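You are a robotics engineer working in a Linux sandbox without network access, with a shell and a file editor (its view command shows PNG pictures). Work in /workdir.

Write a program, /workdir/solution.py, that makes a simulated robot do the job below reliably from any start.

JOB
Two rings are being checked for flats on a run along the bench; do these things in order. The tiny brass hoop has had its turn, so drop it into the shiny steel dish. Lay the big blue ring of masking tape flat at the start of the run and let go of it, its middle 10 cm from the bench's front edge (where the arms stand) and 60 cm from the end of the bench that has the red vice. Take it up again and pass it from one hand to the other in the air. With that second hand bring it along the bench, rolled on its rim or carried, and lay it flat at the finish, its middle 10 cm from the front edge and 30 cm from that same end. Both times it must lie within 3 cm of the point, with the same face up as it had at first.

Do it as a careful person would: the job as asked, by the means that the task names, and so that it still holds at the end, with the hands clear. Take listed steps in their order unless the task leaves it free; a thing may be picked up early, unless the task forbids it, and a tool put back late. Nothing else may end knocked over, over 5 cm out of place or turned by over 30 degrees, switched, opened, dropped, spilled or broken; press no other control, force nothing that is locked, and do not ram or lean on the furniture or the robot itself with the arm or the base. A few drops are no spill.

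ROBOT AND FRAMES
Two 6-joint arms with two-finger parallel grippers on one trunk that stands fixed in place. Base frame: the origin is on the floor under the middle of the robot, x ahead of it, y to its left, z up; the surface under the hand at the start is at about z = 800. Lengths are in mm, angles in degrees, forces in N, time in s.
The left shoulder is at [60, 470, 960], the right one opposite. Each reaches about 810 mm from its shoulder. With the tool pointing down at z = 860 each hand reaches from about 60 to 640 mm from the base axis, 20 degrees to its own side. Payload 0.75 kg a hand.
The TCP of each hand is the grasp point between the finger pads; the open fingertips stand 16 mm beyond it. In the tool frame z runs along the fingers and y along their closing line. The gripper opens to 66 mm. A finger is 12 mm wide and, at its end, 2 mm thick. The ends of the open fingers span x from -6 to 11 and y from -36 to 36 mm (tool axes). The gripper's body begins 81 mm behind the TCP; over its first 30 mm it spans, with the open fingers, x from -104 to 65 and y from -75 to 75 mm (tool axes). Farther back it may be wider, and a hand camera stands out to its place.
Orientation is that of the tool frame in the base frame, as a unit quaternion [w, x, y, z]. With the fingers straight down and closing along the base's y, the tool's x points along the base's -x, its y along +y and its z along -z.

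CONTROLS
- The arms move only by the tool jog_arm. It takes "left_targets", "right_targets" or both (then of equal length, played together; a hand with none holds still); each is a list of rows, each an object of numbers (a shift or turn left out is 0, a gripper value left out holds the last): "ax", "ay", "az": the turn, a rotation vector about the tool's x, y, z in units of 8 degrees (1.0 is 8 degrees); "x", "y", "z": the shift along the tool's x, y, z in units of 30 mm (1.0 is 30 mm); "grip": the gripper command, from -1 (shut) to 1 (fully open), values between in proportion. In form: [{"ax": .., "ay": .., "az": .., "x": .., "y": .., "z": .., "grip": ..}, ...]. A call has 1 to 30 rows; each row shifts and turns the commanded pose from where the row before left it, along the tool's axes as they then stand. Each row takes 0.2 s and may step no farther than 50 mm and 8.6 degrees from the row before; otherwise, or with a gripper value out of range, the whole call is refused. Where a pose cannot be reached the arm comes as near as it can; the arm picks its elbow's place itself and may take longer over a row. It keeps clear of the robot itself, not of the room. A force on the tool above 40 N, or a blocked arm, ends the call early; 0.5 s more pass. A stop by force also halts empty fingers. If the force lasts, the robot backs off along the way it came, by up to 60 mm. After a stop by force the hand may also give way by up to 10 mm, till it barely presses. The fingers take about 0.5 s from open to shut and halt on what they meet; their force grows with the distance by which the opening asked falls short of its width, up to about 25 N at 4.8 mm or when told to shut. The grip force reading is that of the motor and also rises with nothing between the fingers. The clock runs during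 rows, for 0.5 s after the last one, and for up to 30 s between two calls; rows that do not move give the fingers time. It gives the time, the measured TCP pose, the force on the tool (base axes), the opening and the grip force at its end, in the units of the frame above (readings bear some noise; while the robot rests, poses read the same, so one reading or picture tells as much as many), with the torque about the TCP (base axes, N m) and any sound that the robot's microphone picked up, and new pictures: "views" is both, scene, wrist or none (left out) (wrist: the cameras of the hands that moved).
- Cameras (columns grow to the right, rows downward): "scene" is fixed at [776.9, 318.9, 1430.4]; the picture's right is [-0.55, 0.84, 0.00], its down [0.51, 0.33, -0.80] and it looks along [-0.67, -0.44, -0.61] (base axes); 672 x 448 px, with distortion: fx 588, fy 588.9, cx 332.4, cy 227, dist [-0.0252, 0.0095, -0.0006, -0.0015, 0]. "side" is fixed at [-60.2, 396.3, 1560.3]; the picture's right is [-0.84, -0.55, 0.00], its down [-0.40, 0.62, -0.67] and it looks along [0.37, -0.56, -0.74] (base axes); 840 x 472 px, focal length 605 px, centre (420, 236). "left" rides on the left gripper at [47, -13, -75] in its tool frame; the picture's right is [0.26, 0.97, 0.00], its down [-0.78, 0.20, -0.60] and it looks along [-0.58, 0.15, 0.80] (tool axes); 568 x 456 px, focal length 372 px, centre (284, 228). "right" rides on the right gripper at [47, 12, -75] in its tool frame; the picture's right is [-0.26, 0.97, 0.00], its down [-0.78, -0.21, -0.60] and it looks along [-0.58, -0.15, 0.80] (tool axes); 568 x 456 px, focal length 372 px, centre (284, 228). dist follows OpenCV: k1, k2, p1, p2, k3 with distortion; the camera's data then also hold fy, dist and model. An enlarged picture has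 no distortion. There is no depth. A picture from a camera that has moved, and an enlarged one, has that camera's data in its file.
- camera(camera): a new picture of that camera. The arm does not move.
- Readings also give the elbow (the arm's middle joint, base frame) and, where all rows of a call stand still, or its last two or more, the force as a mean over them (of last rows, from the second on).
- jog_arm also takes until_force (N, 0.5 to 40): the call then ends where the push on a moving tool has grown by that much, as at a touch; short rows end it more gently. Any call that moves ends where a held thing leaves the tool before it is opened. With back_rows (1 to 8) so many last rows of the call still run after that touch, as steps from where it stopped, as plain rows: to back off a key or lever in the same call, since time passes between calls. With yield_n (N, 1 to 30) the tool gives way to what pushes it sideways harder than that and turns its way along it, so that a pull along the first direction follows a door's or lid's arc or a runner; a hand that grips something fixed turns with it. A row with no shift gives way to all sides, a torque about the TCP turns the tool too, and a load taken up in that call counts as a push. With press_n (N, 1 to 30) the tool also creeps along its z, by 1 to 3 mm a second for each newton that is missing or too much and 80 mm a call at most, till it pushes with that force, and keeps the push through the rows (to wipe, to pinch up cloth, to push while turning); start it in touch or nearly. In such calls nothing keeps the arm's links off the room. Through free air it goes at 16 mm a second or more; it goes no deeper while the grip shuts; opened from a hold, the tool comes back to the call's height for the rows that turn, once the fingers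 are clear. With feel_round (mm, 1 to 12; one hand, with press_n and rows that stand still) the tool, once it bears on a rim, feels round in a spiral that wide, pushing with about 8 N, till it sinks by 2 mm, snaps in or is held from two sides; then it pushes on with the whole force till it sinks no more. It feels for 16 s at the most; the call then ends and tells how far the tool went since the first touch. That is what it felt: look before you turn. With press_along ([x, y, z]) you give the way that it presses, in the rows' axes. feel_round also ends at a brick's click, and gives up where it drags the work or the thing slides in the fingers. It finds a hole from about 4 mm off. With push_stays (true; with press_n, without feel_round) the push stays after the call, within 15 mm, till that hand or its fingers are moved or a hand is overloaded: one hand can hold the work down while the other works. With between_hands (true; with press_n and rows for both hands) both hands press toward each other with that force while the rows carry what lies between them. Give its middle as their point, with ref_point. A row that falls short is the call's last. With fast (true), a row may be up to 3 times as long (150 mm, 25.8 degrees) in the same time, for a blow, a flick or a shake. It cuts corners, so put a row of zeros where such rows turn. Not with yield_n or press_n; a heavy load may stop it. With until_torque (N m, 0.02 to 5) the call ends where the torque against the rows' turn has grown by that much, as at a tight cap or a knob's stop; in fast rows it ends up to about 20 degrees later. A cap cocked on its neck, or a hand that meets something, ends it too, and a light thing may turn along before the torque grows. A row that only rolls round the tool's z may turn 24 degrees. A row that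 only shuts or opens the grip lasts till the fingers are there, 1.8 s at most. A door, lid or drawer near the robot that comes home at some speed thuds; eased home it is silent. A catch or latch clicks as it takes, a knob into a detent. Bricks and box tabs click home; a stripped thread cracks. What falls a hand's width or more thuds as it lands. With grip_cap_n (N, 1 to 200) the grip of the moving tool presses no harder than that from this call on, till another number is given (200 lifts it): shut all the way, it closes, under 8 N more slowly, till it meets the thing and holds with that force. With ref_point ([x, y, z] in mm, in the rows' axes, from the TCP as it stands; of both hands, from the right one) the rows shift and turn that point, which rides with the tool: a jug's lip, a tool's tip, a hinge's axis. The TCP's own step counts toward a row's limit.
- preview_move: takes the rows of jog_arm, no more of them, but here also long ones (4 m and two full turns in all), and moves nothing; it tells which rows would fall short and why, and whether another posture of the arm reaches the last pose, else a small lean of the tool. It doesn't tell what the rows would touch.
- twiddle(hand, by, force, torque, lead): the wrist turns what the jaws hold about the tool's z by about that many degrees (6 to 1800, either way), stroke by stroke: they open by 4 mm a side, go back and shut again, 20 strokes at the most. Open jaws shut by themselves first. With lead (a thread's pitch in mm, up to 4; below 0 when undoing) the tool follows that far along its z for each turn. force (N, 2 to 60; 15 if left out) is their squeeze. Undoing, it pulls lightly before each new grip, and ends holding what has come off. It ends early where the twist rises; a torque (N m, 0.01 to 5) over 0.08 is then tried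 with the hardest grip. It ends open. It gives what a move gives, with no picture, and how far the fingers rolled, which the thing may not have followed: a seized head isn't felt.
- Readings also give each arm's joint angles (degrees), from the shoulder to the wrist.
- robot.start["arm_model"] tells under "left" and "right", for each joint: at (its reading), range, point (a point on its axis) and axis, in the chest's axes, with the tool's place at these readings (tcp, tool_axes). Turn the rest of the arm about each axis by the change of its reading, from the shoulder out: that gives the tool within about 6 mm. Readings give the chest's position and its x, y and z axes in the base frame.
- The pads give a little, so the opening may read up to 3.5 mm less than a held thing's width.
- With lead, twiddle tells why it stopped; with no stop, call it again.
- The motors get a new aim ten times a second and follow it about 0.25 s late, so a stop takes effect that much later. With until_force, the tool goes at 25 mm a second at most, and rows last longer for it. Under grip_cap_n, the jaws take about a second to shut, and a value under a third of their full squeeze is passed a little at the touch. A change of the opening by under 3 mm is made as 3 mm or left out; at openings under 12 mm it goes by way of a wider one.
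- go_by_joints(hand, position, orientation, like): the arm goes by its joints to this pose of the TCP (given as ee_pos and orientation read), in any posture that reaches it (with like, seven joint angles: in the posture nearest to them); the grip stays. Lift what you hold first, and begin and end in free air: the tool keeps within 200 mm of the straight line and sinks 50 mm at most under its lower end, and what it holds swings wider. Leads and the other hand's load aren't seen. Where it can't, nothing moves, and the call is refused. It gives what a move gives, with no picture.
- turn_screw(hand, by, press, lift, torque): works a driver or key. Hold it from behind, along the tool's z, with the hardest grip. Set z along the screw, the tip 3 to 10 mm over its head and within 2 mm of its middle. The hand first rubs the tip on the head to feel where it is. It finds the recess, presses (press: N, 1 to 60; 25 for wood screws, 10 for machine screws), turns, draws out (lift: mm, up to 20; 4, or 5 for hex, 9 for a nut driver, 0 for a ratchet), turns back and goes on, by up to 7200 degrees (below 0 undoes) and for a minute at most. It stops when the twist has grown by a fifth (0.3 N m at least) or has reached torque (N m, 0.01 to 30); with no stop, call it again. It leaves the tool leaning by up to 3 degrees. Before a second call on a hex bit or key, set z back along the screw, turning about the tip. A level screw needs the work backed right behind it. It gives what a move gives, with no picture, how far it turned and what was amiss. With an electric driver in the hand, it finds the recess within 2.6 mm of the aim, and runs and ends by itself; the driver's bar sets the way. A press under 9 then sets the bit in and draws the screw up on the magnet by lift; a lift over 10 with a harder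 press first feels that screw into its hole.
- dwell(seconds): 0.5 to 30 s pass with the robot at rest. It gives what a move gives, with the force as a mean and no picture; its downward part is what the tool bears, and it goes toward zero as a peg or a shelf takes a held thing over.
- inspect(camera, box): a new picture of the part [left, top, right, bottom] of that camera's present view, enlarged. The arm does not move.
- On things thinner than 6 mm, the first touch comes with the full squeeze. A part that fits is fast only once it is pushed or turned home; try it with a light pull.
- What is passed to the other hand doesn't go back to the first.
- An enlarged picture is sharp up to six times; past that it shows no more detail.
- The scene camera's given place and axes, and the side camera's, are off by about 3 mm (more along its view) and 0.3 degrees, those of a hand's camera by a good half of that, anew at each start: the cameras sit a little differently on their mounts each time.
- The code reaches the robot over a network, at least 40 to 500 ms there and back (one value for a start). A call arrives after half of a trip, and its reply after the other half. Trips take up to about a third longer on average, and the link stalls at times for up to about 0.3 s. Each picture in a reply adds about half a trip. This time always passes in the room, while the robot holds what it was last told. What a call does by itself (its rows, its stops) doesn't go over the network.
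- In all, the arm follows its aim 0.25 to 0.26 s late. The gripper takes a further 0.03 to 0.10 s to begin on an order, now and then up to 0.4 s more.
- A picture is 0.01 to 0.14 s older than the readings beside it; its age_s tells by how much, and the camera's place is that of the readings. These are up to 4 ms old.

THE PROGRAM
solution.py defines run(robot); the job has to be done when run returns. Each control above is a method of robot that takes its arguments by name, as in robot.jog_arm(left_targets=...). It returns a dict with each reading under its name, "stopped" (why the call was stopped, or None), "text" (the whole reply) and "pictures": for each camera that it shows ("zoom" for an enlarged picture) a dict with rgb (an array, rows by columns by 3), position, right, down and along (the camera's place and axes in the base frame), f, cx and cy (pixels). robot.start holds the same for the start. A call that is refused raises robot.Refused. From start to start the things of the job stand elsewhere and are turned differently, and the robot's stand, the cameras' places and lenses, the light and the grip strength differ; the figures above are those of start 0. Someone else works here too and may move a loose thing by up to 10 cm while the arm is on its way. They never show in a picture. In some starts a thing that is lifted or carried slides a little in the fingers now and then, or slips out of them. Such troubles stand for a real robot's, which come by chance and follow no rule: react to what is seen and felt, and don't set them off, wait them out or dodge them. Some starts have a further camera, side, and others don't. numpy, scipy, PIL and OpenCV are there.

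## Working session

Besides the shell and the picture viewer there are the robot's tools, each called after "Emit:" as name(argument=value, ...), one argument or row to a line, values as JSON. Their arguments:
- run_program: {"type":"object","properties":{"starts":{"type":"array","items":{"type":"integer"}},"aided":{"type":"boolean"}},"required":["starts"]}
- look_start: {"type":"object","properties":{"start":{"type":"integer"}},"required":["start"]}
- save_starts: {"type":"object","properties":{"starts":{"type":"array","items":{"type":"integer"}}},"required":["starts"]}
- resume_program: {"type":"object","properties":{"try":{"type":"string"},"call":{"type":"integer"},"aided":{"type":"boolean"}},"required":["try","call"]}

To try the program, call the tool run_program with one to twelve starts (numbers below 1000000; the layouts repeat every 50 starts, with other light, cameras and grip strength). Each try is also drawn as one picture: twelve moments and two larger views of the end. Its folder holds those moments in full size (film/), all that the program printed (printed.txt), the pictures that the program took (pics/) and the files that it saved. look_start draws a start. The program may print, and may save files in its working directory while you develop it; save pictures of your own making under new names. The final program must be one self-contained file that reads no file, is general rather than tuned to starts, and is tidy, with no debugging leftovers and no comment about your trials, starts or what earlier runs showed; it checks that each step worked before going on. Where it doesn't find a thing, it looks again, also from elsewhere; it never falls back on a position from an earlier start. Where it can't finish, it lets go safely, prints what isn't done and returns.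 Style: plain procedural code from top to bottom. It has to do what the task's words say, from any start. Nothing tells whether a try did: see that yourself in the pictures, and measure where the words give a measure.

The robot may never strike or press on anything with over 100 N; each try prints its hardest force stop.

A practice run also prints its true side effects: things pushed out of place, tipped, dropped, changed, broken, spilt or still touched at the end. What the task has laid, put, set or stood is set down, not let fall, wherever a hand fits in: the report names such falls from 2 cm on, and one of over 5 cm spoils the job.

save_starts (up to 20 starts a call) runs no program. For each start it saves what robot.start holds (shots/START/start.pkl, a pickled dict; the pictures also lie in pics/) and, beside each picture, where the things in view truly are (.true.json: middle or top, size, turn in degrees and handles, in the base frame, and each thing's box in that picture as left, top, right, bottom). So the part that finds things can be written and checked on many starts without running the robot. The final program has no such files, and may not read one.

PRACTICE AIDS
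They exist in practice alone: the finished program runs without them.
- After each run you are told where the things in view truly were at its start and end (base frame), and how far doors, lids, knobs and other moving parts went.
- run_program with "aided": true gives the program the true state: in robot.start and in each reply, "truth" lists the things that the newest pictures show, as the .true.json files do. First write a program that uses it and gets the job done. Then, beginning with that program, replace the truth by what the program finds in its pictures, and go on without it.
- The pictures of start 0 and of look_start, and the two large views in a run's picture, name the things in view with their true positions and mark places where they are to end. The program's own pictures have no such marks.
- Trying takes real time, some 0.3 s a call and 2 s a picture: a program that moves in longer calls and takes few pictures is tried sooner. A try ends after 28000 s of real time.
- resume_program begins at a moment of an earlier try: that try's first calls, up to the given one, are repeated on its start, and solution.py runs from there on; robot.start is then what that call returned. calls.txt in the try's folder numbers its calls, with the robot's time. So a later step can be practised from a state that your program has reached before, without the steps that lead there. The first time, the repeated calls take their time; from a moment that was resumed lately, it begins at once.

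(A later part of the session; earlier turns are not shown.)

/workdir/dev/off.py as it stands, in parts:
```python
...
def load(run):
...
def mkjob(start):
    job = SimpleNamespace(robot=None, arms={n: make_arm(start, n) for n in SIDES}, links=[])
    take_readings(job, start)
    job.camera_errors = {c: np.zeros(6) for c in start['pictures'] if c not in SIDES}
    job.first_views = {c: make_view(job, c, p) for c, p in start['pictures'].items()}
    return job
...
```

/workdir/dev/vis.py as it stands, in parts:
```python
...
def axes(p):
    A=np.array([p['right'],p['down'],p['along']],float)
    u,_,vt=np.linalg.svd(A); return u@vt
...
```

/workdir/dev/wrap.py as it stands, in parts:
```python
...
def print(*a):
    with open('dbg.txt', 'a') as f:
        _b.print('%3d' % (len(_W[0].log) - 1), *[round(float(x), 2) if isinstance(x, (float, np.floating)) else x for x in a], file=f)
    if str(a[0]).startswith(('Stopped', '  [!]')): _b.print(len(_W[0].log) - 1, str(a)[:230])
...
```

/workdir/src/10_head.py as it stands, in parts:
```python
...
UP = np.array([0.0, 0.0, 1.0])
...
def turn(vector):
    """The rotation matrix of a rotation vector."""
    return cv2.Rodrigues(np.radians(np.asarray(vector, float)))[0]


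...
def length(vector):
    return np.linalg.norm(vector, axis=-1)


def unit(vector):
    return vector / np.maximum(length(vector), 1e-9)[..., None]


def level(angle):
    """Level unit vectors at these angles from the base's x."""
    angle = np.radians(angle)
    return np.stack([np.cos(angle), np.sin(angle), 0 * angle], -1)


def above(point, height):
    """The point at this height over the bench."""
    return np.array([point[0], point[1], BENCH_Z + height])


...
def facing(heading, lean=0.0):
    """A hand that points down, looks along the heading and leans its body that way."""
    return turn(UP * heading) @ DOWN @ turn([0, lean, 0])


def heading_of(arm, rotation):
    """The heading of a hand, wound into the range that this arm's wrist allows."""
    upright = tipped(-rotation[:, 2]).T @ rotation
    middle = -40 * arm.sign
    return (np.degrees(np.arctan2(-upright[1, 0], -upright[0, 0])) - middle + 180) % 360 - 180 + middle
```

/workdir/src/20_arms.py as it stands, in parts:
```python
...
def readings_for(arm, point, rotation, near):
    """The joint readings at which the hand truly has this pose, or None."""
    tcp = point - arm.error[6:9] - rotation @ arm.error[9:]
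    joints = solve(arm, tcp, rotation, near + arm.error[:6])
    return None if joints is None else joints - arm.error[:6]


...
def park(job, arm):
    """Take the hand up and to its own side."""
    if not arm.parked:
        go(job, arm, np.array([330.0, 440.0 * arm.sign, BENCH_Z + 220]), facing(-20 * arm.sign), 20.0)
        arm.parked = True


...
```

```bash
cd /workdir && cat src/70_job.py
```

```text
# ---------------------------------------------------------------- the hoop and the dish

def grips_hoop(arm):
    return HOOP_RADIUS < arm.opening < 2 * HOOP_RADIUS + 3


def hoop_pinch(arm, place, heading, lean):
    """The pose in which the fingertips stand on the bench either side of the hoop."""
    rotation = facing(heading, lean)
    lowest = 5 * abs(np.sin(np.radians(lean)))
    point = above(place, lowest) - rotation @ TIP - level(heading) * np.clip(lean / 5, -3, 3)
    return option(arm, point, rotation, abs(lean) / 8, heading=heading, lean=lean)


def hoop_release(job, arm):
    """The best pose in which this hand lets the hoop go inside the dish, or None."""
    dish = job.places["dish"]
    outward = dish - arm.points[1]
    azimuth = np.degrees(np.arctan2(outward[1], outward[0]))
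    options = []
    for turned in (0, -30, 30, -60, 60, -90, 90):
        for lean, short, height in ((0, 0, 6), (0, 12, 6), (12, 8, 7), (24, 8, 8), (35, 8, 9), (45, 14, 12)):
            rotation = turn(-lean * level(azimuth + 90)) @ facing(azimuth + turned)
            point = above(dish - short * level(azimuth), DISH_FLOOR + height) - rotation @ TIP
            cost = lean / 40 + short / 100 + abs(turned) / 400
            options.append(option(arm, point, rotation, cost, before=point + (OVER_DISH - DISH_FLOOR - height) * UP))
    return choose(job, options, 24.0)


def take_hoop(job):
    """Pinch the hoop off the bench; gives the hand that holds it, or None."""
    releases = {arm.name: hoop_release(job, arm) for arm in job.arms.values()}
    options = [hoop_pinch(arm, job.places["hoop"], heading, lean) for arm in job.arms.values()
               for heading in range(-180, 180, 15) for lean in (0, -12, -24, -35, 12, 24)]
    for each in options:
        release = releases[each.arm.name]
        near_edge = (job.places["hoop"] - job.corner) @ job.inward < 25
        each.cost += (release.cost if release else 10) + abs(each.heading) / 300 + 3 * near_edge * abs(each.rotation[:, 1] @ job.inward)
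    pinch = choose(job, options, HOOP_OPENING)
    if pinch is None:
        raise Failed("the hoop lies where no hand can take it")
    arm = pinch.arm
    print('pinch', pinch.arm.name, pinch.heading, pinch.lean, pinch.cost)
    set_opening(job, arm, HOOP_OPENING)
    if not travel(job, arm, pinch.before, pinch.rotation):
        return None
    for height in (None, 5.0):
        if height and not close_in(job, arm, pinch.point + height * UP, pinch.rotation):
            break
        if not find(job, "hoop", [look(job, arm.name)], job.places["hoop"], 8, 0.2):
            break
        pinch = hoop_pinch(arm, job.places["hoop"], pinch.heading, pinch.lean)
    else:
        move(job, arm, pinch.point - 3 * UP, pinch.rotation, 4.0, free=False)
        print('touch', hand_pose(arm)[0] - pinch.point)
        set_opening(job, arm, 0.0, 18.0)
        print('opening', arm.opening)
        for _ in range(8):
            # Fingers that drag on the bench stop short of the hoop.
            if arm.opening > 2 * HOOP_RADIUS + 1.5:
                ease(job, arm, 0.8)
                print('eased', arm.opening, hand_pose(arm)[0] - pinch.point)
        if grips_hoop(arm):
            job.held = SimpleNamespace(arm=arm, height=pinch.point[2] - BENCH_Z, centre=TIP)
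            move(job, arm, pinch.point + OVER_DISH * UP, pinch.rotation, 12.0, free=False)
            if grips_hoop(arm):
                return arm
            job.held = None
        set_opening(job, arm, HOOP_OPENING)
    if hand_pose(arm)[0][2] < BENCH_Z + 45:
        back_off(job, arm)
    return None


def release_hoop(job, arm):
    """Carry the hoop to the dish and let it go low inside; True if it was let go there."""
    release = hoop_release(job, arm)
    for _ in range(4):
        if release is None or not grips_hoop(arm):
            break
        travel(job, arm, release.before, release.rotation)
        planned = job.places["dish"]
        seek(job, "dish")
        if not is_at(arm, release.before) or apart(job.places["dish"], planned) > 6:
            release = hoop_release(job, arm)
        elif grips_hoop(arm) and close_in(job, arm, release.point, release.rotation, 3.0):
            held = grips_hoop(arm)
            set_opening(job, arm, 24.0)
            job.held = None
            move(job, arm, release.before, release.rotation, 16.0, free=False)
            return held
    here, now = hand_pose(arm)
    job.places["hoop"] = above(here, 0)
    if grips_hoop(arm):
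        # Set it down where both hands reach it.
        others = [(job.places["dish"], DISH_RADIUS + 50), (job.places["roll"], ROLL_OUTER + 50)]
        job.places["hoop"] = free_spot(job, on_bench(job, 40.0, -job.corner @ job.along), 20.0, others)
        pinch = hoop_pinch(arm, job.places["hoop"], -45 * arm.sign, 0)
        go(job, arm, pinch.before, pinch.rotation)
        close_in(job, arm, pinch.point + 3 * UP, pinch.rotation)
        set_opening(job, arm, HOOP_OPENING)
        back_off(job, arm)
    job.held = None
    return False


def hoop_in_dish(job):
    """Whether the hoop is seen in the dish, from one of several sides."""
    for heading in (0, 60, -60):
        look_down_on(job, job.places["dish"], heading)
        views = glance(job, job.places["dish"], 60)
        find(job, "dish", views, job.places["dish"], 120)
        if find(job, "hoop in dish", views, job.places["dish"], DISH_RADIUS - 6, 0.15):
            return True
    return False


def drop_hoop(job):
    for _ in range(8):
        arm = take_hoop(job)
        if arm:
            release_hoop(job, arm)
            if hoop_in_dish(job):
                return
        seek(job, "hoop")
    raise Failed("the hoop does not stay in the fingers")


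def shift_dish(job, place):
    """Draw the dish to a place, with shut fingers against the inside of its wall."""
    for _ in range(4):
        dish = job.places["dish"]
        if apart(dish, place) < 4:
            break
        pull = place - dish + unit(place - dish) * (DISH_RADIUS - 10)
        options = [option(arm, above(dish, DISH_FLOOR + 7) - facing(heading) @ TIP, facing(heading), twist(arm, heading))
                   for arm in job.arms.values() for heading in range(-90, 91, 30)]
        chosen = choose(job, options, 0.0, sequel=lambda each: strain(each.arm, each.point + pull, each.rotation))
        if chosen is None:
            raise Failed("the dish is in the way and out of reach")
        arm = chosen.arm
        set_opening(job, arm, 0.0, 8.0)
        travel(job, arm, chosen.before, chosen.rotation)
        seek(job, "dish")
        if is_at(arm, chosen.before) and apart(job.places["dish"], dish) < 8:
            if close_in(job, arm, chosen.point, chosen.rotation):
                move(job, arm, chosen.point + pull, chosen.rotation, 6.0, free=False)
                move(job, arm, chosen.point + pull - 15 * unit(pull), chosen.rotation, 12.0, free=False)
            back_off(job, arm)
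            park(job, arm)
            seek(job, "dish")


def make_room(job, goal):
    """Shift the dish a little if it keeps the roll from the goal."""
    dish = job.places["dish"]
    if apart(roll_spot(job, goal), goal) > LEEWAY:
        if job.dish_home is None:
            job.dish_home = dish
        shift_dish(job, free_spot(job, dish, DISH_RADIUS, [(goal, ROLL_TO_DISH), (job.places["roll"], ROLL_TO_DISH)]))


# ---------------------------------------------------------------- the roll

def roll_pinch(arm, centre, axis, heading, lean, side):
    """The pose in which a hand pinches the roll's wall, with the roll's middle on this side of its y."""
    rotation = tipped(axis) @ facing(heading, lean)
    wall = centre + 3.5 * axis - side * (ROLL_OUTER + ROLL_INNER) / 2 * rotation[:, 1]
    point = wall - rotation @ PINCH
    return option(arm, point, rotation, 0.0, heading=heading, lean=lean, side=side,
                  hold=SimpleNamespace(arm=arm, height=(point - centre) @ axis + ROLL_HEIGHT / 2, centre=rotation.T @ (centre - point), axis=rotation.T @ axis))


def holding(hold, place, height, heading):
    """The hand's pose in which the held roll is flat, with its underside at this height over the place."""
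    rotation = facing(heading) @ tipped(-hold.axis).T
    return above(place, height + ROLL_HEIGHT / 2) - rotation @ hold.centre, rotation


def roll_landing(job, hold, place, heading):
    """The best pose in which to lay the held roll at the place, turning it little from this heading; or None."""
    options = []
    for turned in range(-180, 180, 15):
        point, rotation = holding(hold, place, 0.0, heading + turned)
        swing = heading_of(hold.arm, rotation) - heading_of(hold.arm, facing(heading))
        options.append(option(hold.arm, point, rotation, abs(swing) / 150, before=point + CARRY_HEIGHT * UP, heading=heading + turned))
    return choose(job, options, ROLL_OPENING, "roll")


def roll_spot(job, goal):
    """The place nearest to the goal at which the roll is clear of the dish."""
    return free_spot(job, goal, ROLL_OUTER, [(job.places["dish"], ROLL_TO_DISH)])


def still_held(job):
    """Whether the roll is still in the hand; notes how it sits there, or where it was lost."""
    hold = job.held
    here, now = hand_pose(hold.arm)
    centre, axis = here + now @ hold.centre, now @ hold.axis
    job.places["roll"] = centre
    if hold.arm.opening < 8:
        job.held = None
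        return False
    fitted = fit_roll(job, glance(job, centre, 90), centre, axis)
    print('held', hold.arm.opening, None if fitted is None else (now.T @ (fitted[0] - centre), now.T @ np.degrees(np.cross(axis, fitted[1]))))
    if fitted:
        hold.centre, hold.axis = now.T @ (fitted[0] - here), now.T @ fitted[1]
    return True


def way_to(job, place, heading):
    """The places and heights by which the held roll gets to a place: round the dish, or else high over it."""
    here, dish = job.places["roll"], job.places["dish"]
    if apart(here, place) < 10:
        return [(place, CARRY_HEIGHT)]
    low = here[2] - ROLL_HEIGHT / 2 < BENCH_Z + CARRY_HEIGHT - 7
    ahead = job.along * np.sign((place - here) @ job.along)
    lanes = [dish + aside * job.inward for aside in (-126, 126, -118, 118, -111, 111)]
    detours = [[lane - reach * ahead, lane + reach * ahead] for lane in lanes for reach in (40, 70, 100, 125)
               if 40 < (lane - job.corner) @ job.inward < CLEAR_DEPTH - 15]
    for spare in (8, 0, -4):
        least = max(min(ROLL_TO_DISH + spare, apart(here, dish) - 2, apart(place, dish) - 2), ROLL_TO_DISH - 6)
        for stops in [[], *detours]:
            clear = apart(np.linspace([here, *stops], [*stops, place], 30), dish).min() > least
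            poses = [holding(job.held, stop, CARRY_HEIGHT, heading) for stop in stops]
            if clear and all(strain(job.held.arm, *pose) < 0.6 for pose in poses):
                print('way', here, *stops, place, spare)
                return [(stop, CARRY_HEIGHT) for stop in [here] * int(low) + [*stops, place]]
    print('way high', here, place)
    return [(here, OVER_DISH), (place, OVER_DISH), (place, CARRY_HEIGHT)]


def carry(job, place, heading):
    """Bring the held roll, flat, to the carrying height over the place; False if it is lost.

    The way is planned anew when the arm has been stopped or the roll has slid in the fingers.
    """
    for _ in range(6):
        for stop, height in way_to(job, place, heading):
            aim = holding(job.held, stop, height, heading)
            there = settle(job, job.held.arm, *aim, 3.0 if stop is place else 5.0, 18.0)
            if not still_held(job):
                return False
            if not there or length(holding(job.held, stop, height, heading)[0] - aim[0]) > 8:
                break
        else:
            return True
    raise Failed(f"the roll cannot be carried to {np.round(place[:2])}")


def take_roll(job, arm, leans, sides, sequel):
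    """Pinch the roll's wall and lift it, in a grip that suits the sequel; False if that did not work."""
    for _ in range(4):
        centre, axis = job.places["roll"], job.roll_axis
        options = [roll_pinch(arm, centre, axis, heading, lean, side)
                   for heading in range(-180, 180, 15) for lean in leans for side in sides]
        for each in options:
            each.cost += abs(each.lean - leans[0]) / 40 + twist(arm, each.heading)
        pinch = choose(job, options, ROLL_OPENING, "roll", sequel)
        if pinch is None:
            raise Failed(f"the roll lies where the {arm.name} hand cannot take it")
        print('take', arm.name, pinch.heading, pinch.lean, pinch.side, pinch.cost)
        set_opening(job, arm, ROLL_OPENING)
        travel(job, arm, pinch.before, pinch.rotation)
        seek(job, "roll")
        if is_at(arm, pinch.before) and apart(job.places["roll"], centre) < 8:
            break
    else:
        return False
    pinch = roll_pinch(arm, job.places["roll"], job.roll_axis, pinch.heading, pinch.lean, pinch.side)
    there = close_in(job, arm, pinch.point, pinch.rotation)
    if there and find(job, "roll", glance(job, centre, 90), centre, 40) and apart(job.places["roll"], centre) < 10:
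        set_opening(job, arm, 0.0)
        if arm.opening > 10:
            job.held = pinch.hold
            return carry(job, job.places["roll"], pinch.heading)
        set_opening(job, arm, ROLL_OPENING)
    back_off(job, arm)
    return False


def lay_roll(job, goal):
    """Carry the held roll to the goal, set it down and let go; False if it is lost on the way."""
    arm, place = job.held.arm, None
    for _ in range(3):
        find(job, "dish", glance(job, job.places["dish"], 160), job.places["dish"], 120)
        if place is not None and apart(place, job.places["dish"]) > ROLL_TO_DISH - 2:
            break
        place = roll_spot(job, goal)
        landing = roll_landing(job, job.held, place, heading_of(arm, hand_pose(arm)[1]))
        if landing is None:
            raise Failed(f"the {arm.name} hand cannot lay the roll at {np.round(place[:2])}")
        print('lay', place, landing.heading, landing.cost)
        if not carry(job, place, landing.heading):
            return False
    close_in(job, arm, *holding(job.held, place, 5.0, landing.heading))
    if not still_held(job):
        back_off(job, arm)
        return False
    point, rotation = holding(job.held, place, 0.0, landing.heading)
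    move(job, arm, point - 4 * UP, rotation, 4.0, free=False)
    print('down', hand_pose(arm)[0] - point)
    set_opening(job, arm, ROLL_OPENING)
    job.held = None
    back_off(job, arm)
    return True


def lies_at(job, goal):
    """Whether the roll was last seen flat on the bench, near enough to the goal."""
    print('lies', apart(job.places["roll"], goal), job.roll_axis)
    allowed = min(apart(roll_spot(job, goal), goal), LEEWAY) + 9
    return job.roll_axis[2] == 1 and apart(job.places["roll"], goal) < allowed


def bring_roll(job, arm, goal):
    """Lay the roll at the goal with this hand, taking it up again as often as need be."""
    def sequel(pinch):
        landing = roll_landing(job, pinch.hold, roll_spot(job, goal), pinch.heading)
        return landing.cost if landing else np.inf

    for _ in range(8):
        if job.held is None:
            make_room(job, goal)
        laid = (job.held or take_roll(job, arm, (0, 18, -18, 35, -35), (1, -1), sequel)) and lay_roll(job, goal)
        seek(job, "roll")
        if laid and lies_at(job, goal):
            return
    raise Failed("the roll does not come to lie at its point")


def meeting(job, hold):
    """Where the held roll can best be passed on, nearest to the start: an option with the taker's pose."""
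    options = []
    for along in range(0, 181, 20):
        for inward in (0, -30, 30):
            place = job.start - along * job.along + inward * job.inward
            for turned in (0, -15, 15, -30, 30):
                heading = 90 * job.second.sign + turned
                each = roll_pinch(job.second, above(place, CARRY_HEIGHT + ROLL_HEIGHT / 2), UP, heading, PASSING_LEAN, -job.second.sign)
                each.place = place
                each.cost = along / 200 + abs(inward) / 200 + abs(turned) / 200 + max(ROLL_TO_DISH - apart(place, job.places["dish"]), 0) / 30
                options.append(each)
    return choose(job, options, ROLL_OPENING, "roll", lambda each: strain(job.first, *holding(hold, each.place, CARRY_HEIGHT, each.heading + 180)))


def hand_over(job):
    """Let the second hand take the held roll from the first, in the air; False if that did not work."""
    giver, taker = job.first, job.second
    plan = meeting(job, job.held)
    if plan is None:
        raise Failed("the hands cannot meet")
    print('meet', plan.place, plan.heading, plan.cost)
    if not carry(job, plan.place, plan.heading + 180):
        return False
    set_opening(job, taker, ROLL_OPENING)
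    go(job, taker, plan.before - 60 * plan.rotation[:, 2], plan.rotation, 20.0)
    for step in ("before", "point"):
        if not still_held(job):
            break
        here, now = hand_pose(giver)
        pinch = roll_pinch(taker, here + now @ job.held.centre, now @ job.held.axis, plan.heading, PASSING_LEAN, plan.side)
        if not close_in(job, taker, getattr(pinch, step), pinch.rotation):
            break
    else:
        set_opening(job, taker, 0.0)
        print('taker', taker.opening, giver.opening)
        if taker.opening > 10:
            set_opening(job, giver, ROLL_OPENING)
            job.held = pinch.hold
            passed = taker.opening > 10
            back_off(job, giver)
            park(job, giver)
            return still_held(job) or passed
        set_opening(job, taker, ROLL_OPENING)
    back_off(job, taker)
    park(job, taker)
    return False


def pass_roll(job):
    """Take the roll up again with the first hand and pass it to the second."""
    def sequel(pinch):
        return abs(heading_of(job.first, pinch.rotation) - 90 * job.first.sign) / 100

    for _ in range(8):
        if take_roll(job, job.first, (PASSING_LEAN,), (job.first.sign,), sequel) and hand_over(job):
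            if job.held is None:
                seek(job, "roll")
            return
        if job.held:
            lay_roll(job, job.start)
        seek(job, "roll")
    raise Failed("the roll does not pass from hand to hand")


# ---------------------------------------------------------------- the whole job

def tidy_up(job):
    """Put back a dish that was shifted far, take the hands clear and see that all still holds."""
    if job.dish_home is not None and apart(job.places["dish"], job.dish_home) > 35:
        shift_dish(job, free_spot(job, job.dish_home, DISH_RADIUS, [(job.places["roll"], ROLL_TO_DISH)]))
    for _ in range(3):
        if not hoop_in_dish(job):
            seek(job, "hoop")
            drop_hoop(job)
        for arm in job.arms.values():
            park(job, arm)
        seek(job, "roll")
        if lies_at(job, job.finish):
            return
        bring_roll(job, job.second, job.finish)
    raise Failed("the roll does not stay at the finish")


def let_go(job):
    """Set down whatever is held, open the hands and take them clear."""
    for arm in job.arms.values():
        with suppress(Failed, job.robot.Refused):
            if job.held and job.held.arm is arm:
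                here, now = hand_pose(arm)
                place = here + now @ job.held.centre
                spot = free_spot(job, place, ROLL_OUTER, [(job.places["dish"], ROLL_TO_DISH)])
                here += spot - above(place, 0)
                move(job, arm, here, now, 12.0, free=False)
                move(job, arm, above(here, job.held.height), now, 12.0, free=False)
                job.held = None
            set_opening(job, arm, ROLL_OPENING)
    for arm in job.arms.values():
        with suppress(Failed, job.robot.Refused):
            if not arm.parked:
                back_off(job, arm)
            park(job, arm)


def run(robot):
    job = SimpleNamespace(robot=robot, arms={name: make_arm(robot.start, name) for name in SIDES},
                          links=[], places={}, held=None, dish_home=None)
    take_readings(job, robot.start)
    job.first_views = {camera: make_view(job, camera, picture) for camera, picture in robot.start["pictures"].items()}
    job.camera_errors = {camera: np.zeros(6) for camera in job.first_views if camera not in SIDES}
    steps = [("finding the bench and the things", lambda: get_bearings(job)),
             ("dropping the hoop into the dish", lambda: drop_hoop(job)),
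             ("laying the roll at the start", lambda: bring_roll(job, job.first, job.start)),
             ("passing the roll from hand to hand", lambda: pass_roll(job)),
             ("laying the roll at the finish", lambda: bring_roll(job, job.second, job.finish)),
             ("the last check", lambda: tidy_up(job))]
    while steps:
        try:
            steps[0][1]()
        except (Failed, robot.Refused) as trouble:
            print(f"Stopped because {trouble}. Not done: {'; '.join(name for name, _ in steps)}.")
            break
        print(f"Done: {steps.pop(0)[0]}.")
    let_go(job)
```

```bash
cd /workdir; cat dev/build.sh dev/wrap.py dev/sub.py dev/off.py dev/sync.py; ls runs | tail -30; ls shots | head -30
```

```text
#!/bin/bash
cd /workdir; cat src/*.py dev/wrap.py > solution.py
if [ "$1" = noside ]; then sed -i 's/^_NOSIDE = False/_NOSIDE = True/' solution.py; fi
python -m py_compile solution.py


# ---- development harness (not part of the final program)
import pickle as _pickle, time as _time, traceback as _tb, builtins as _b
_run = run
_W = [None]
def print(*a):
    with open('dbg.txt', 'a') as f:
        _b.print('%3d' % (len(_W[0].log) - 1), *[round(float(x), 2) if isinstance(x, (float, np.floating)) else x for x in a], file=f)
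    if str(a[0]).startswith(('Stopped', '  [!]')): _b.print(len(_W[0].log) - 1, str(a)[:230])
class _Log:
    def __init__(s, robot):
        s._r = robot; s.start = robot.start; s.Refused = robot.Refused; s.log = [('start', {}, robot.start)]
    def __getattr__(s, name):
        def call(**kw):
            r = getattr(s._r, name)(**kw); s.log.append((name, kw, r))
            extra = [l for l in r['text'].split('\n') if not l.startswith(('left_', 'right_', 'chest', 'clock', 'stops so far', 'left joints', 'right joints', 'taken')) and 'times; it has' not in l]
            if extra or r['stopped']: print('  [!]', r['stopped'], extra)
            return r
        return call
def run(robot):
    np.set_printoptions(precision=1, suppress=True, linewidth=200)
    w = _W[0] = _Log(robot); t = _time.process_time()
    try:
        _run(w)
    except Exception:
        _b.print(_tb.format_exc()[-900:])
    finally:
        for n, k, r in w.log:
            for p in (r.get('pictures') or {}).values(): p.pop('rgb', None)
        _pickle.dump(w.log, open('log.pkl', 'wb'))
        _b.print('cpu %.0f s' % (_time.process_time() - t))
_calibrate = calibrate
def calibrate(job):
    out = _calibrate(job)
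    _pickle.dump((job.camera_errors, {h: a.error for h, a in job.arms.items()}, {h: a.mount for h, a in job.arms.items()}), open('cal.pkl', 'wb'))
    return out
_NOSIDE = False
_run2 = run
def run(robot):
    if _NOSIDE: robot.start['pictures'].pop('side', None)
    _run2(robot)
def sub(f,a,b):
    s=open(f).read(); assert s.count(a)==1,(f,s.count(a),a); open(f,'w').write(s.replace(a,b))
def between(f,a,b,new):
    s=open(f).read(); i=s.index(a); j=s.index(b,i) if b else len(s); open(f,'w').write(s[:i]+new+s[j:])
import glob, json, pickle, sys, time, os
import cv2, numpy as np
np.set_printoptions(precision=1, suppress=True, linewidth=200)
for f in sorted(glob.glob('/workdir/src/*.py')): exec(compile(open(f).read(), f, 'exec'))
def load(run):
    log = pickle.load(open(run + '/log.pkl', 'rb'))
    files = sorted(glob.glob(run + '/pics/*.png'), key=lambda f: int(os.path.basename(f).split('_')[0]))
    first = [f for f in files if os.path.basename(f).startswith('000_')]; rest = [f for f in files if f not in first]
    rd = lambda f: cv2.imread(f)[..., ::-1].copy()
    for c, p in log[0][2]['pictures'].items(): p['rgb'] = rd(run + '/pics/000_%s.png' % c)
    for n, k, r in log[1:]:
        for c, p in (r.get('pictures') or {}).items():
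            p['file'] = rest.pop(0); p['rgb'] = rd(p['file'])
    return log
def mkjob(start):
    job = SimpleNamespace(robot=None, arms={n: make_arm(start, n) for n in SIDES}, links=[])
    take_readings(job, start)
    job.camera_errors = {c: np.zeros(6) for c in start['pictures'] if c not in SIDES}
    job.first_views = {c: make_view(job, c, p) for c, p in start['pictures'].items()}
    return job
def views_of(job, log):
    out = []
    for i, (n, k, r) in enumerate(log):
        if i == 0: continue
        if 'left_ee_pos' in r: take_readings(job, r)
        for c, p in (r.get('pictures') or {}).items():
            v = make_view(job, k.get('camera', c), p); v.file = p['file']; v.call = i; v.truth = r.get('truth'); out.append(v)
    return out
def truth_of(run):
    n = int(run.split('start')[-1].split('_')[0]) % 50; T = {}
    for f in glob.glob(f'/workdir/shots/{n}/pics/*.true.json'):
        for t in json.load(open(f))['things']: T[t['name']] = np.array(t.get('centre', t.get('top')))
    return T
def wr(f, im): cv2.imwrite(f, np.clip(np.nan_to_num(im), 0, 255).astype(np.uint8)[..., ::-1] if im.ndim == 3 else np.clip(np.nan_to_num(im), 0, 255).astype(np.uint8))
def cal(run, name='cal.pkl'):
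    log = load(run); job = mkjob(log[0][2]); V = views_of(job, log); job.log = log
    ce, ae, *mo = pickle.load(open(run + '/' + name, 'rb'))
    job.camera_errors = {c: ce[c] for c in ce}
    for h in ae:
        job.arms[h].error[:] = ae[h]
        if mo: job.arms[h].mount = mo[0][h]
        else: measure_mount(job.arms[h], [v for v in V if v.camera == h][:4])
    return job, V, truth_of(run)
RUNS = ['/workdir/runs/004_start5'] + sorted(glob.glob('/workdir/runs/005_*'))
exec(open('/workdir/dev/off.py').read())
np.set_printoptions(precision=2)
for run in ('009_start4','010_start7','010_start67','011_start16','010_start16','011_start10'):
  for both in (0,1):
    log=pickle.load(open('/workdir/runs/'+run+'/log.pkl','rb'))
    st=log[0][2]; job=SimpleNamespace(arms={n:make_arm(st,n) for n in SIDES}); take_readings(job,st)
    cmd={n:a.joints for n,a in job.arms.items()}; seg=0; O={}
    for i,(n,k,r) in enumerate(log):
        if n!='jog_arm': continue
        h='left' if 'left_targets' in k else 'right'; a=job.arms[h]
        for row in k[h+'_targets']:
            p,R=a.aim
            a.aim=(p+R@np.array([row.get(c,0) for c in 'xyz'])*30,R@turn(np.array([row.get(c,0) for c in ('ax','ay','az')])*8))
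        take_readings(job,r)
        if r['stopped'] or 'out of reach' in r['text']:
            a.aim=chain(a,a.joints)[:2]; seg=1; stopped=h
            if both and r['stopped']:
                for b in job.arms.values(): b.aim=chain(b,b.joints)[:2]
            continue
        q=solve(a,*a.aim,a.joints)
        if q is not None and r[h+'_ee_pos'][2]>835: O.setdefault((h,seg),[]).append(q-a.joints)
    o='left' if stopped=='right' and run!='011_start10' or run=='011_start10' else 'right'
    print(run,'both' if both else 'one ',o,*['%s +- %s'%(np.mean(O[o,s],0),np.std(O[o,s],0)) for s in ((0,1) if not both else (1,)) if (o,s) in O])
log=pickle.load(open('/workdir/runs/011_start10/log.pkl','rb'))
for i in (127,128,306,309): print(i,[l for l in log[i][2]['text'].split('\n') if 'reach' in l or 'stopped' in l])
005_start56
005_start59
005_start69
005_start7
006_start0
007_start0
008_start14
008_start17
008_start18
008_start19
008_start3
008_start8
009_start1
009_start14
009_start19
009_start2
009_start4
009_start5
010_start16
010_start4
010_start6
010_start67
010_start7
010_start9
011_start10
011_start11
011_start12
011_start13
011_start15
011_start16
0
1
10
11
12
13
14
15
16
17
18
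19
2
3
4
5
6
7
8
9
```

```bash
cd /workdir && python dev/sync.py 2>&1 | cut -c1-330
```

```text
009_start4 one  left [ 0.19 -0.14  0.03 -0.4  -0.15  0.18] +- [0.26 1.09 0.3  0.46 0.23 0.49] [ 0.26 -1.06  0.35 -0.9  -0.52  0.17] +- [0.27 0.68 0.48 0.27 0.44 0.57]
009_start4 both left [ 0.07 -0.59 -0.13  0.72 -0.05 -0.19] +- [0.14 0.62 0.36 0.41 0.34 0.59]
010_start7 one  left [ 0.18 -0.25 -0.02 -0.26 -0.05  0.24] +- [0.24 1.06 0.41 0.4  0.33 0.33] [ 0.36 -1.28  1.03 -0.08 -0.47 -0.04] +- [0.23 0.69 0.47 0.41 0.47 0.28]
010_start7 both left [ 0.04 -0.83 -0.03  0.75 -0.19 -0.29] +- [0.13 0.69 0.44 0.38 0.3  0.36]
010_start67 one  left [ 0.25  0.08 -0.24 -0.5   0.1   0.3 ] +- [0.32 0.76 0.52 0.54 0.24 0.49] [ 0.21 -0.5  -0.46 -0.93  0.11  0.41] +- [0.25 0.68 0.61 0.27 0.44 0.4 ]
010_start67 both left [-0.03 -0.4  -0.3   0.78  0.01 -0.38] +- [0.2  0.57 0.45 0.45 0.3  0.33]
011_start16 one  left [ 0.34  0.11 -0.41 -0.5   0.21  0.52] +- [0.35 0.76 0.41 0.56 0.2  0.48] [ 0.16 -0.91 -0.69 -1.24  0.16  0.54] +- [0.28 0.91 0.47 0.25 0.32 0.42]
011_start16 both left [ 0.03 -0.57 -0.25  0.63 -0.13 -0.22] +- [0.2  0.75 0.36 0.31 0.25 0.32]
010_start16 one  right [ 0.2  -0.39 -0.36 -0.39  0.14  0.38] +- [0.29 0.94 0.33 0.49 0.26 0.37]
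010_start16 both right
011_start10 one  left [ 0.13 -0.02 -0.   -0.24 -0.01  0.11] +- [0.23 0.87 0.71 0.54 0.47 0.42] [ 2.97  9.18 -8.46  0.9  -0.92 -7.66] +- [1.48 6.41 5.32 2.25 4.35 4.22]
011_start10 both left [ 0.74  0.71 -0.49 -0.71  0.18  0.73] +- [0.83 0.77 0.64 0.75 0.64 0.86]
127 ['right hand out of reach, approached as far as the arm can: row 21 (row 21: the arm would meet the other arm; short by 4.0 mm and 0.0 degrees)', 'stopped in row 22 (right hand): the force on the tool passed its limit at 46 N (the readings are from after the stop) (hand on the other arm); the commanded pose is now the measur
128 ['right hand out of reach, approached as far as the arm can: row 8 (row 8: the arm would meet the other arm; short by 3.0 mm and 0.0 degrees)']
306 ['right hand out of reach, approached as far as the arm can: row 23 (row 23: the arm would meet the other arm; short by 13.0 mm and 1.0 degrees)', 'stopped in row 23 (right hand): the force on the tool passed its limit at 51 N (the readings are from after the stop) (hand on the other arm); the commanded pose is now the measu
309 ['right hand out of reach, approached as far as the arm can: row 2 (row 2: the arm would meet the other arm; short by 4.0 mm and 0.0 degrees)']
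```

```bash
cd /workdir && python - <<'E'
import pickle,numpy as np
np.set_printoptions(precision=0,suppress=True)
for n in range(20):
    s=pickle.load(open(f'shots/{n}/start.pkl','rb'))
    print(n,{c:np.array(p['position']) for c,p in s['pictures'].items() if c in('scene','side')}, s['chest position'])
E
```

```text
0 {'scene': array([ 777.,  319., 1430.]), 'side': array([ -60.,  396., 1560.])} [0.0, 0.1, 960.0]
1 {'scene': array([   2.,  350., 1594.]), 'side': array([ 712.,  585., 1202.])} [-0.0, 0.0, 960.0]
2 {'scene': array([-316., -412., 1484.]), 'side': array([ 593.,  451., 1528.])} [0.0, 0.1, 960.0]
3 {'scene': array([ 312.,  699., 1282.]), 'side': array([1009.,  235., 1282.])} [0.1, 0.2, 960.1]
4 {'scene': array([ 511.,  576., 1439.]), 'side': array([ 947.,  -45., 1430.])} [0.1, 0.2, 960.0]
5 {'scene': array([ 158.,  755., 1169.]), 'side': array([ 850.,  112., 1443.])} [-0.0, -0.1, 960.2]
6 {'scene': array([-348., -438., 1394.]), 'side': array([ 924., -198., 1394.])} [-0.1, 0.1, 959.9]
7 {'scene': array([ 807., -178., 1540.]), 'side': array([ -77.,  357., 1540.])} [0.1, -0.3, 959.9]
8 {'scene': array([-179., -374., 1548.]), 'side': array([ 745.,  128., 1579.])} [-0.0, 0.0, 960.0]
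9 {'scene': array([1000., -140., 1417.]), 'side': array([ 499., -672., 1417.])} [-0.1, -0.0, 959.9]
10 {'scene': array([ 210.,  710., 1255.]), 'side': array([ 826.,  231., 1509.])} [0.1, 0.1, 960.1]
11 {'scene': array([ 944.,   34., 1490.]), 'side': array([ 485.,  582., 1486.])} [-0.1, 0.1, 959.9]
12 {'scene': array([ 895., -256., 1458.]), 'side': array([ 507.,  496., 1516.])} [0.0, 0.1, 960.1]
13 {'scene': array([ 837.,  -34., 1575.]), 'side': array([ 323.,  262., 1738.])} [-0.2, -0.1, 960.1]
14 {'scene': array([ 999., -119., 1478.]), 'side': array([ 235., -174., 1802.])} [-0.0, -0.0, 959.9]
15 {'scene': array([ 590.,  521., 1456.]), 'side': array([ 838., -428., 1456.])} [-0.1, 0.1, 960.0]
16 {'scene': array([1021.,   17., 1376.]), 'side': array([ 335., -630., 1446.])} [0.1, 0.1, 960.0]
17 {'scene': array([-196., -450., 1530.]), 'side': array([ 763.,  201., 1530.])} [0.0, -0.1, 960.0]
18 {'scene': array([ 895., -623., 1098.]), 'side': array([ 318., -831., 1281.])} [0.1, -0.1, 960.2]
19 {'scene': array([ 763.,  292., 1545.]), 'side': array([-178., -331., 1545.])} [0.3, -0.1, 960.0]
```

```bash
cd /workdir && python - <<'E'
import pickle,numpy as np
for run in ('011_start10','010_start7','009_start4'):
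    log=pickle.load(open('/workdir/runs/'+run+'/log.pkl','rb'))
    for i,(n,k,r) in enumerate(log):
        if r.get('stopped'):
            print(run,i,[l for l in r['text'].split('\n') if 'stopped' in l or 'command' in l]); 
    print(list(log[5][2].keys()))
print(log[5][2]['text'])
E
```

```text
011_start10 127 ['stopped in row 22 (right hand): the force on the tool passed its limit at 46 N (the readings are from after the stop) (hand on the other arm); the commanded pose is now the measured one']
011_start10 306 ['stopped in row 23 (right hand): the force on the tool passed its limit at 51 N (the readings are from after the stop) (hand on the other arm); the commanded pose is now the measured one']
011_start10 307 ['stopped in row 8 (right hand): the force on the tool passed its limit at 40 N (the readings are from after the stop) (hand on the other arm); the commanded pose is now the measured one']
['stopped', 'text', '2.78 times; it has an f, cx and cy of its own', 'truth', 'pictures']
010_start7 102 ['stopped in row 5 (right hand): the held thing left the tool; the commanded pose is now the measured one']
['stopped', 'text', '2.78 times; it has an f, cx and cy of its own', 'truth', 'pictures']
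009_start4 114 ['stopped in row 7 (right hand): the held thing left the tool; the commanded pose is now the measured one']
['stopped', 'text', '2.78 times; it has an f, cx and cy of its own', 'truth', 'pictures']
2.78 times; it has an f, cx and cy of its own
```

```bash
cd /workdir && cat > dev/park.py <<'E'
exec(open('/workdir/dev/off.py').read())
def pts(arm,joints):
    rotation, shift = np.eye(3), np.zeros(3); P=[]
    for k in range(6):
        p = rotation @ arm.points[k] + shift; P.append(p)
        rotation = rotation @ turn(arm.axes[k] * (joints[k] - arm.zero[k])); shift = p - rotation @ arm.points[k]
    return P+[rotation@arm.tcp+shift]
def jn(arm,point,rotation):
    outward = point - arm.points[1]; az = np.degrees(np.arctan2(outward[1], outward[0]))
    return readings_for(arm, point, rotation, np.array([-arm.sign * az, 10, 90, 0, 60, arm.sign * (heading_of(arm, rotation) - az)]))
bench=np.array([above((x,y),0) for x in range(210,520,30) for y in range(-300,301,30)])
def hid(arm,c,cam):
    x,y,h,hd,ln=c
    q=jn(arm,above((x,y*arm.sign),h),facing(hd*arm.sign,ln))
    P=pts(arm,q); B=[]
    for a,b,r in ((P[1],P[2],45),(P[2],P[4],45),(P[4],P[6]+0.35*(P[4]-P[6]),80),(P[4],P[6],35)):
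        B+=[(a+t*(b-a),r) for t in np.linspace(0,1,8)]
    ray=unit(bench-cam); m=np.zeros(len(bench),bool)
    for p,r in B: m|=(length(np.cross(ray,p-cam))<r)&(ray@(p-cam)>0)
    return m.mean()
C=[(330,440,220,-20,0),(300,440,380,-20,-15),(250,440,450,-20,-40),(80,250,220,-80,0),(150,290,220,-60,0),(330,600,220,0,0),(260,470,120,0,0)]
for n in range(20):
    s=pickle.load(open(f'/workdir/shots/{n}/start.pkl','rb')); job=mkjob(s)
    if n==0:
        a=job.arms['left']; print(a.limits.T, a.points)
        for x,y,h,hd,ln in C: q=jn(a,above((x,y),h),facing(hd,ln)); print(q, pts(a,q)[2], pts(a,q)[4])
    for c in job.camera_errors:
        cam=job.first_views[c].origin
        r={h:[int(100*hid(a,k,cam)) for k in C] for h,a in job.arms.items()}
        for h in r:
            if max(r[h][:5])>5: print(n,c,cam.round(),h,r[h])
E
python dev/park.py
```

```text
[[-175. -104.    2. -175. -105. -175.]
 [ 175.   70.  178.  175.  126.  175.]] [[  60.1  470.1  912. ]
 [  60.1  470.1  960. ]
 [ 146.5  360.6 1232.2]
 [ 270.2  203.7 1241.4]
 [ 332.1  125.3 1246. ]
 [ 331.1  126.4 1141.3]]
[  6.4 -15.9 114.6  -0.   81.4 -13.7] [  35.3  472.8 1264.8] [ 330.   440.  1219.7]
[  3.7 -27.1  93.8   4.2  98.9 -15.2] [ -23.5  475.5 1254.2] [ 251.4  457.7 1372.9]
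[-11.3 -43.9  95.7  19.5  92.4 -24.2] [-101.8  437.8 1217.5] [ 129.4  484.  1403. ]
[ 84.8 -25.8 122.7   0.   83.1   4.8] [  53.2  546.5 1256.1] [  80.1  250.  1219.7]
[ 63.5 -29.8 125.6   0.   84.2   3.4] [  16.7  557.  1250. ] [ 150.1  290.  1219.7]
[-25.7 -10.6 109.5  -0.   81.2 -25.7] [  62.9  471.4 1265.8] [ 330.   600.  1219.7]
[  0.  -23.7 141.3  -0.   62.4  -0. ] [  -5.9  470.1 1258.7] [ 260.   470.1 1119.7]
0 side [ -60.  396. 1560.] left [0, 0, 0, 50, 50, 0, 0]
1 scene [   2.  350. 1594.] left [0, 0, 0, 21, 38, 0, 0]
2 scene [-316. -412. 1484.] right [0, 0, 0, 43, 22, 0, 0]
3 scene [ 312.  699. 1282.] left [92, 9, 0, 0, 0, 100, 58]
4 scene [ 511.  576. 1439.] left [8, 0, 0, 0, 0, 0, 0]
5 scene [ 158.  755. 1169.] left [12, 0, 0, 0, 0, 3, 92]
6 scene [-348. -438. 1394.] right [0, 0, 1, 33, 15, 0, 0]
7 side [ -77.  357. 1540.] left [0, 0, 0, 56, 41, 0, 0]
8 scene [-179. -374. 1548.] right [0, 0, 0, 61, 33, 0, 0]
9 side [ 499. -672. 1417.] right [19, 0, 0, 0, 0, 0, 0]
10 scene [ 210.  710. 1255.] left [54, 0, 0, 0, 3, 30, 97]
11 side [ 485.  582. 1486.] left [12, 0, 0, 0, 0, 0, 0]
16 side [ 335. -630. 1446.] right [93, 61, 0, 0, 0, 2, 10]
17 scene [-196. -450. 1530.] right [0, 0, 0, 74, 40, 0, 0]
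18 side [ 318. -831. 1281.] right [71, 0, 0, 0, 0, 100, 51]
19 side [-178. -331. 1545.] right [0, 0, 0, 52, 28, 0, 0]
```

```bash
cd /workdir && cat > dev/park2.py <<'E'
src=open('/workdir/dev/park.py').read(); exec(src[:src.index('C=[')])
s=pickle.load(open('/workdir/shots/0/start.pkl','rb')); job=mkjob(s); a=job.arms['left']
cams=[]
for n in range(20):
    s=pickle.load(open(f'/workdir/shots/{n}/start.pkl','rb'))
    for c in ('scene','side'): p=np.array(s['pictures'][c]['position']); p[1]=abs(p[1]); cams.append(p)
cams=np.array(cams); d=cams-[350,0,800]; r=length(d); el=np.degrees(np.arcsin(d[:,2]/r)); print(r.min(),r.max(),el.min(),el.max())
rng=np.random.default_rng(0)
R=[np.array([350,0,800])+rr*(np.cos(np.radians(e))*level(az)+np.sin(np.radians(e))*UP) for rr,e,az in zip(rng.uniform(800,1000,150),rng.uniform(25,60,150),rng.uniform(40,150,150))]
R=[c for c in R if length(c-[60,470,1200])>280]
print(len(R))
for k in [(330,440,220,-20,0),(250,440,450,-20,-40),(250,440,400,-20,-30),(220,440,400,-20,-30),(200,440,450,-20,-40),(200,400,400,-30,-30),(230,400,450,-30,-40),(280,440,500,-20,-50),(80,250,220,-80,0),(150,300,350,-60,-15),(180,330,400,-50,-30)]:
    q=jn(a,above(k[:2],k[2]),facing(*k[3:])); P=pts(a,q)
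    h=np.array([hid(a,k,c) for c in cams]); g=np.array([hid(a,k,c) for c in R])
    print(k,q.round(),P[2].round(),P[4].round(),'seen: mean %.2f max %.2f'%(h.mean(),h.max()),'rand: mean %.2f >.3: %.2f'%(g.mean(),(g>.3).mean()))
E
python dev/park2.py
```

```text
796.8567437124442 1040.1481529089979 19.788595946105726 78.26636025926581
125
(330, 440, 220, -20, 0) [  6. -16. 115.  -0.  81. -14.] [  35.  473. 1265.] [ 330.  440. 1220.] seen: mean 0.09 max 0.94 rand: mean 0.16 >.3: 0.21
(250, 440, 450, -20, -40) [-11. -44.  96.  19.  92. -24.] [-102.  438. 1217.] [ 129.  484. 1403.] seen: mean 0.00 max 0.02 rand: mean 0.11 >.3: 0.14
(250, 440, 400, -20, -30) [ -2. -43. 102.  11.  93. -19.] [-101.  463. 1220.] [ 156.  474. 1373.] seen: mean 0.00 max 0.00 rand: mean 0.11 >.3: 0.14
(220, 440, 400, -20, -30) [ -4. -48. 104.  12.  96. -19.] [-122.  459. 1205.] [ 126.  474. 1373.] seen: mean 0.00 max 0.00 rand: mean 0.08 >.3: 0.09
(200, 440, 450, -20, -40) [-36. -51.  97.  33. 105. -38.] [ -98.  357. 1197.] [  79.  484. 1403.] seen: mean 0.02 max 0.35 rand: mean 0.10 >.3: 0.14
(200, 400, 400, -30, -30) [ 21. -49. 104.   5.  95.  -8.] [-116.  537. 1201.] [ 114.  450. 1373.] seen: mean 0.00 max 0.03 rand: mean 0.08 >.3: 0.09
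(230, 400, 450, -30, -40) [  6. -46.  96.  15.  92. -19.] [-112.  487. 1212.] [ 119.  464. 1403.] seen: mean 0.00 max 0.00 rand: mean 0.11 >.3: 0.15
(280, 440, 500, -20, -50) [-16. -40.  88.  27.  88. -26.] [ -79.  429. 1229.] [ 136.  492. 1428.] seen: mean 0.00 max 0.06 rand: mean 0.15 >.3: 0.18
(80, 250, 220, -80, 0) [ 85. -26. 123.   0.  83.   5.] [  53.  547. 1256.] [  80.  250. 1220.] seen: mean 0.10 max 0.74 rand: mean 0.13 >.3: 0.21
(150, 300, 350, -60, -15) [ 63. -38. 107.  -1.  97.   3.] [  -3.  593. 1233.] [ 124.  345. 1343.] seen: mean 0.04 max 0.45 rand: mean 0.10 >.3: 0.12
(180, 330, 400, -50, -30) [ 49. -45. 103.   1.  92.  -1.] [ -52.  598. 1214.] [ 116.  407. 1373.] seen: mean 0.02 max 0.22 rand: mean 0.08 >.3: 0.10
```

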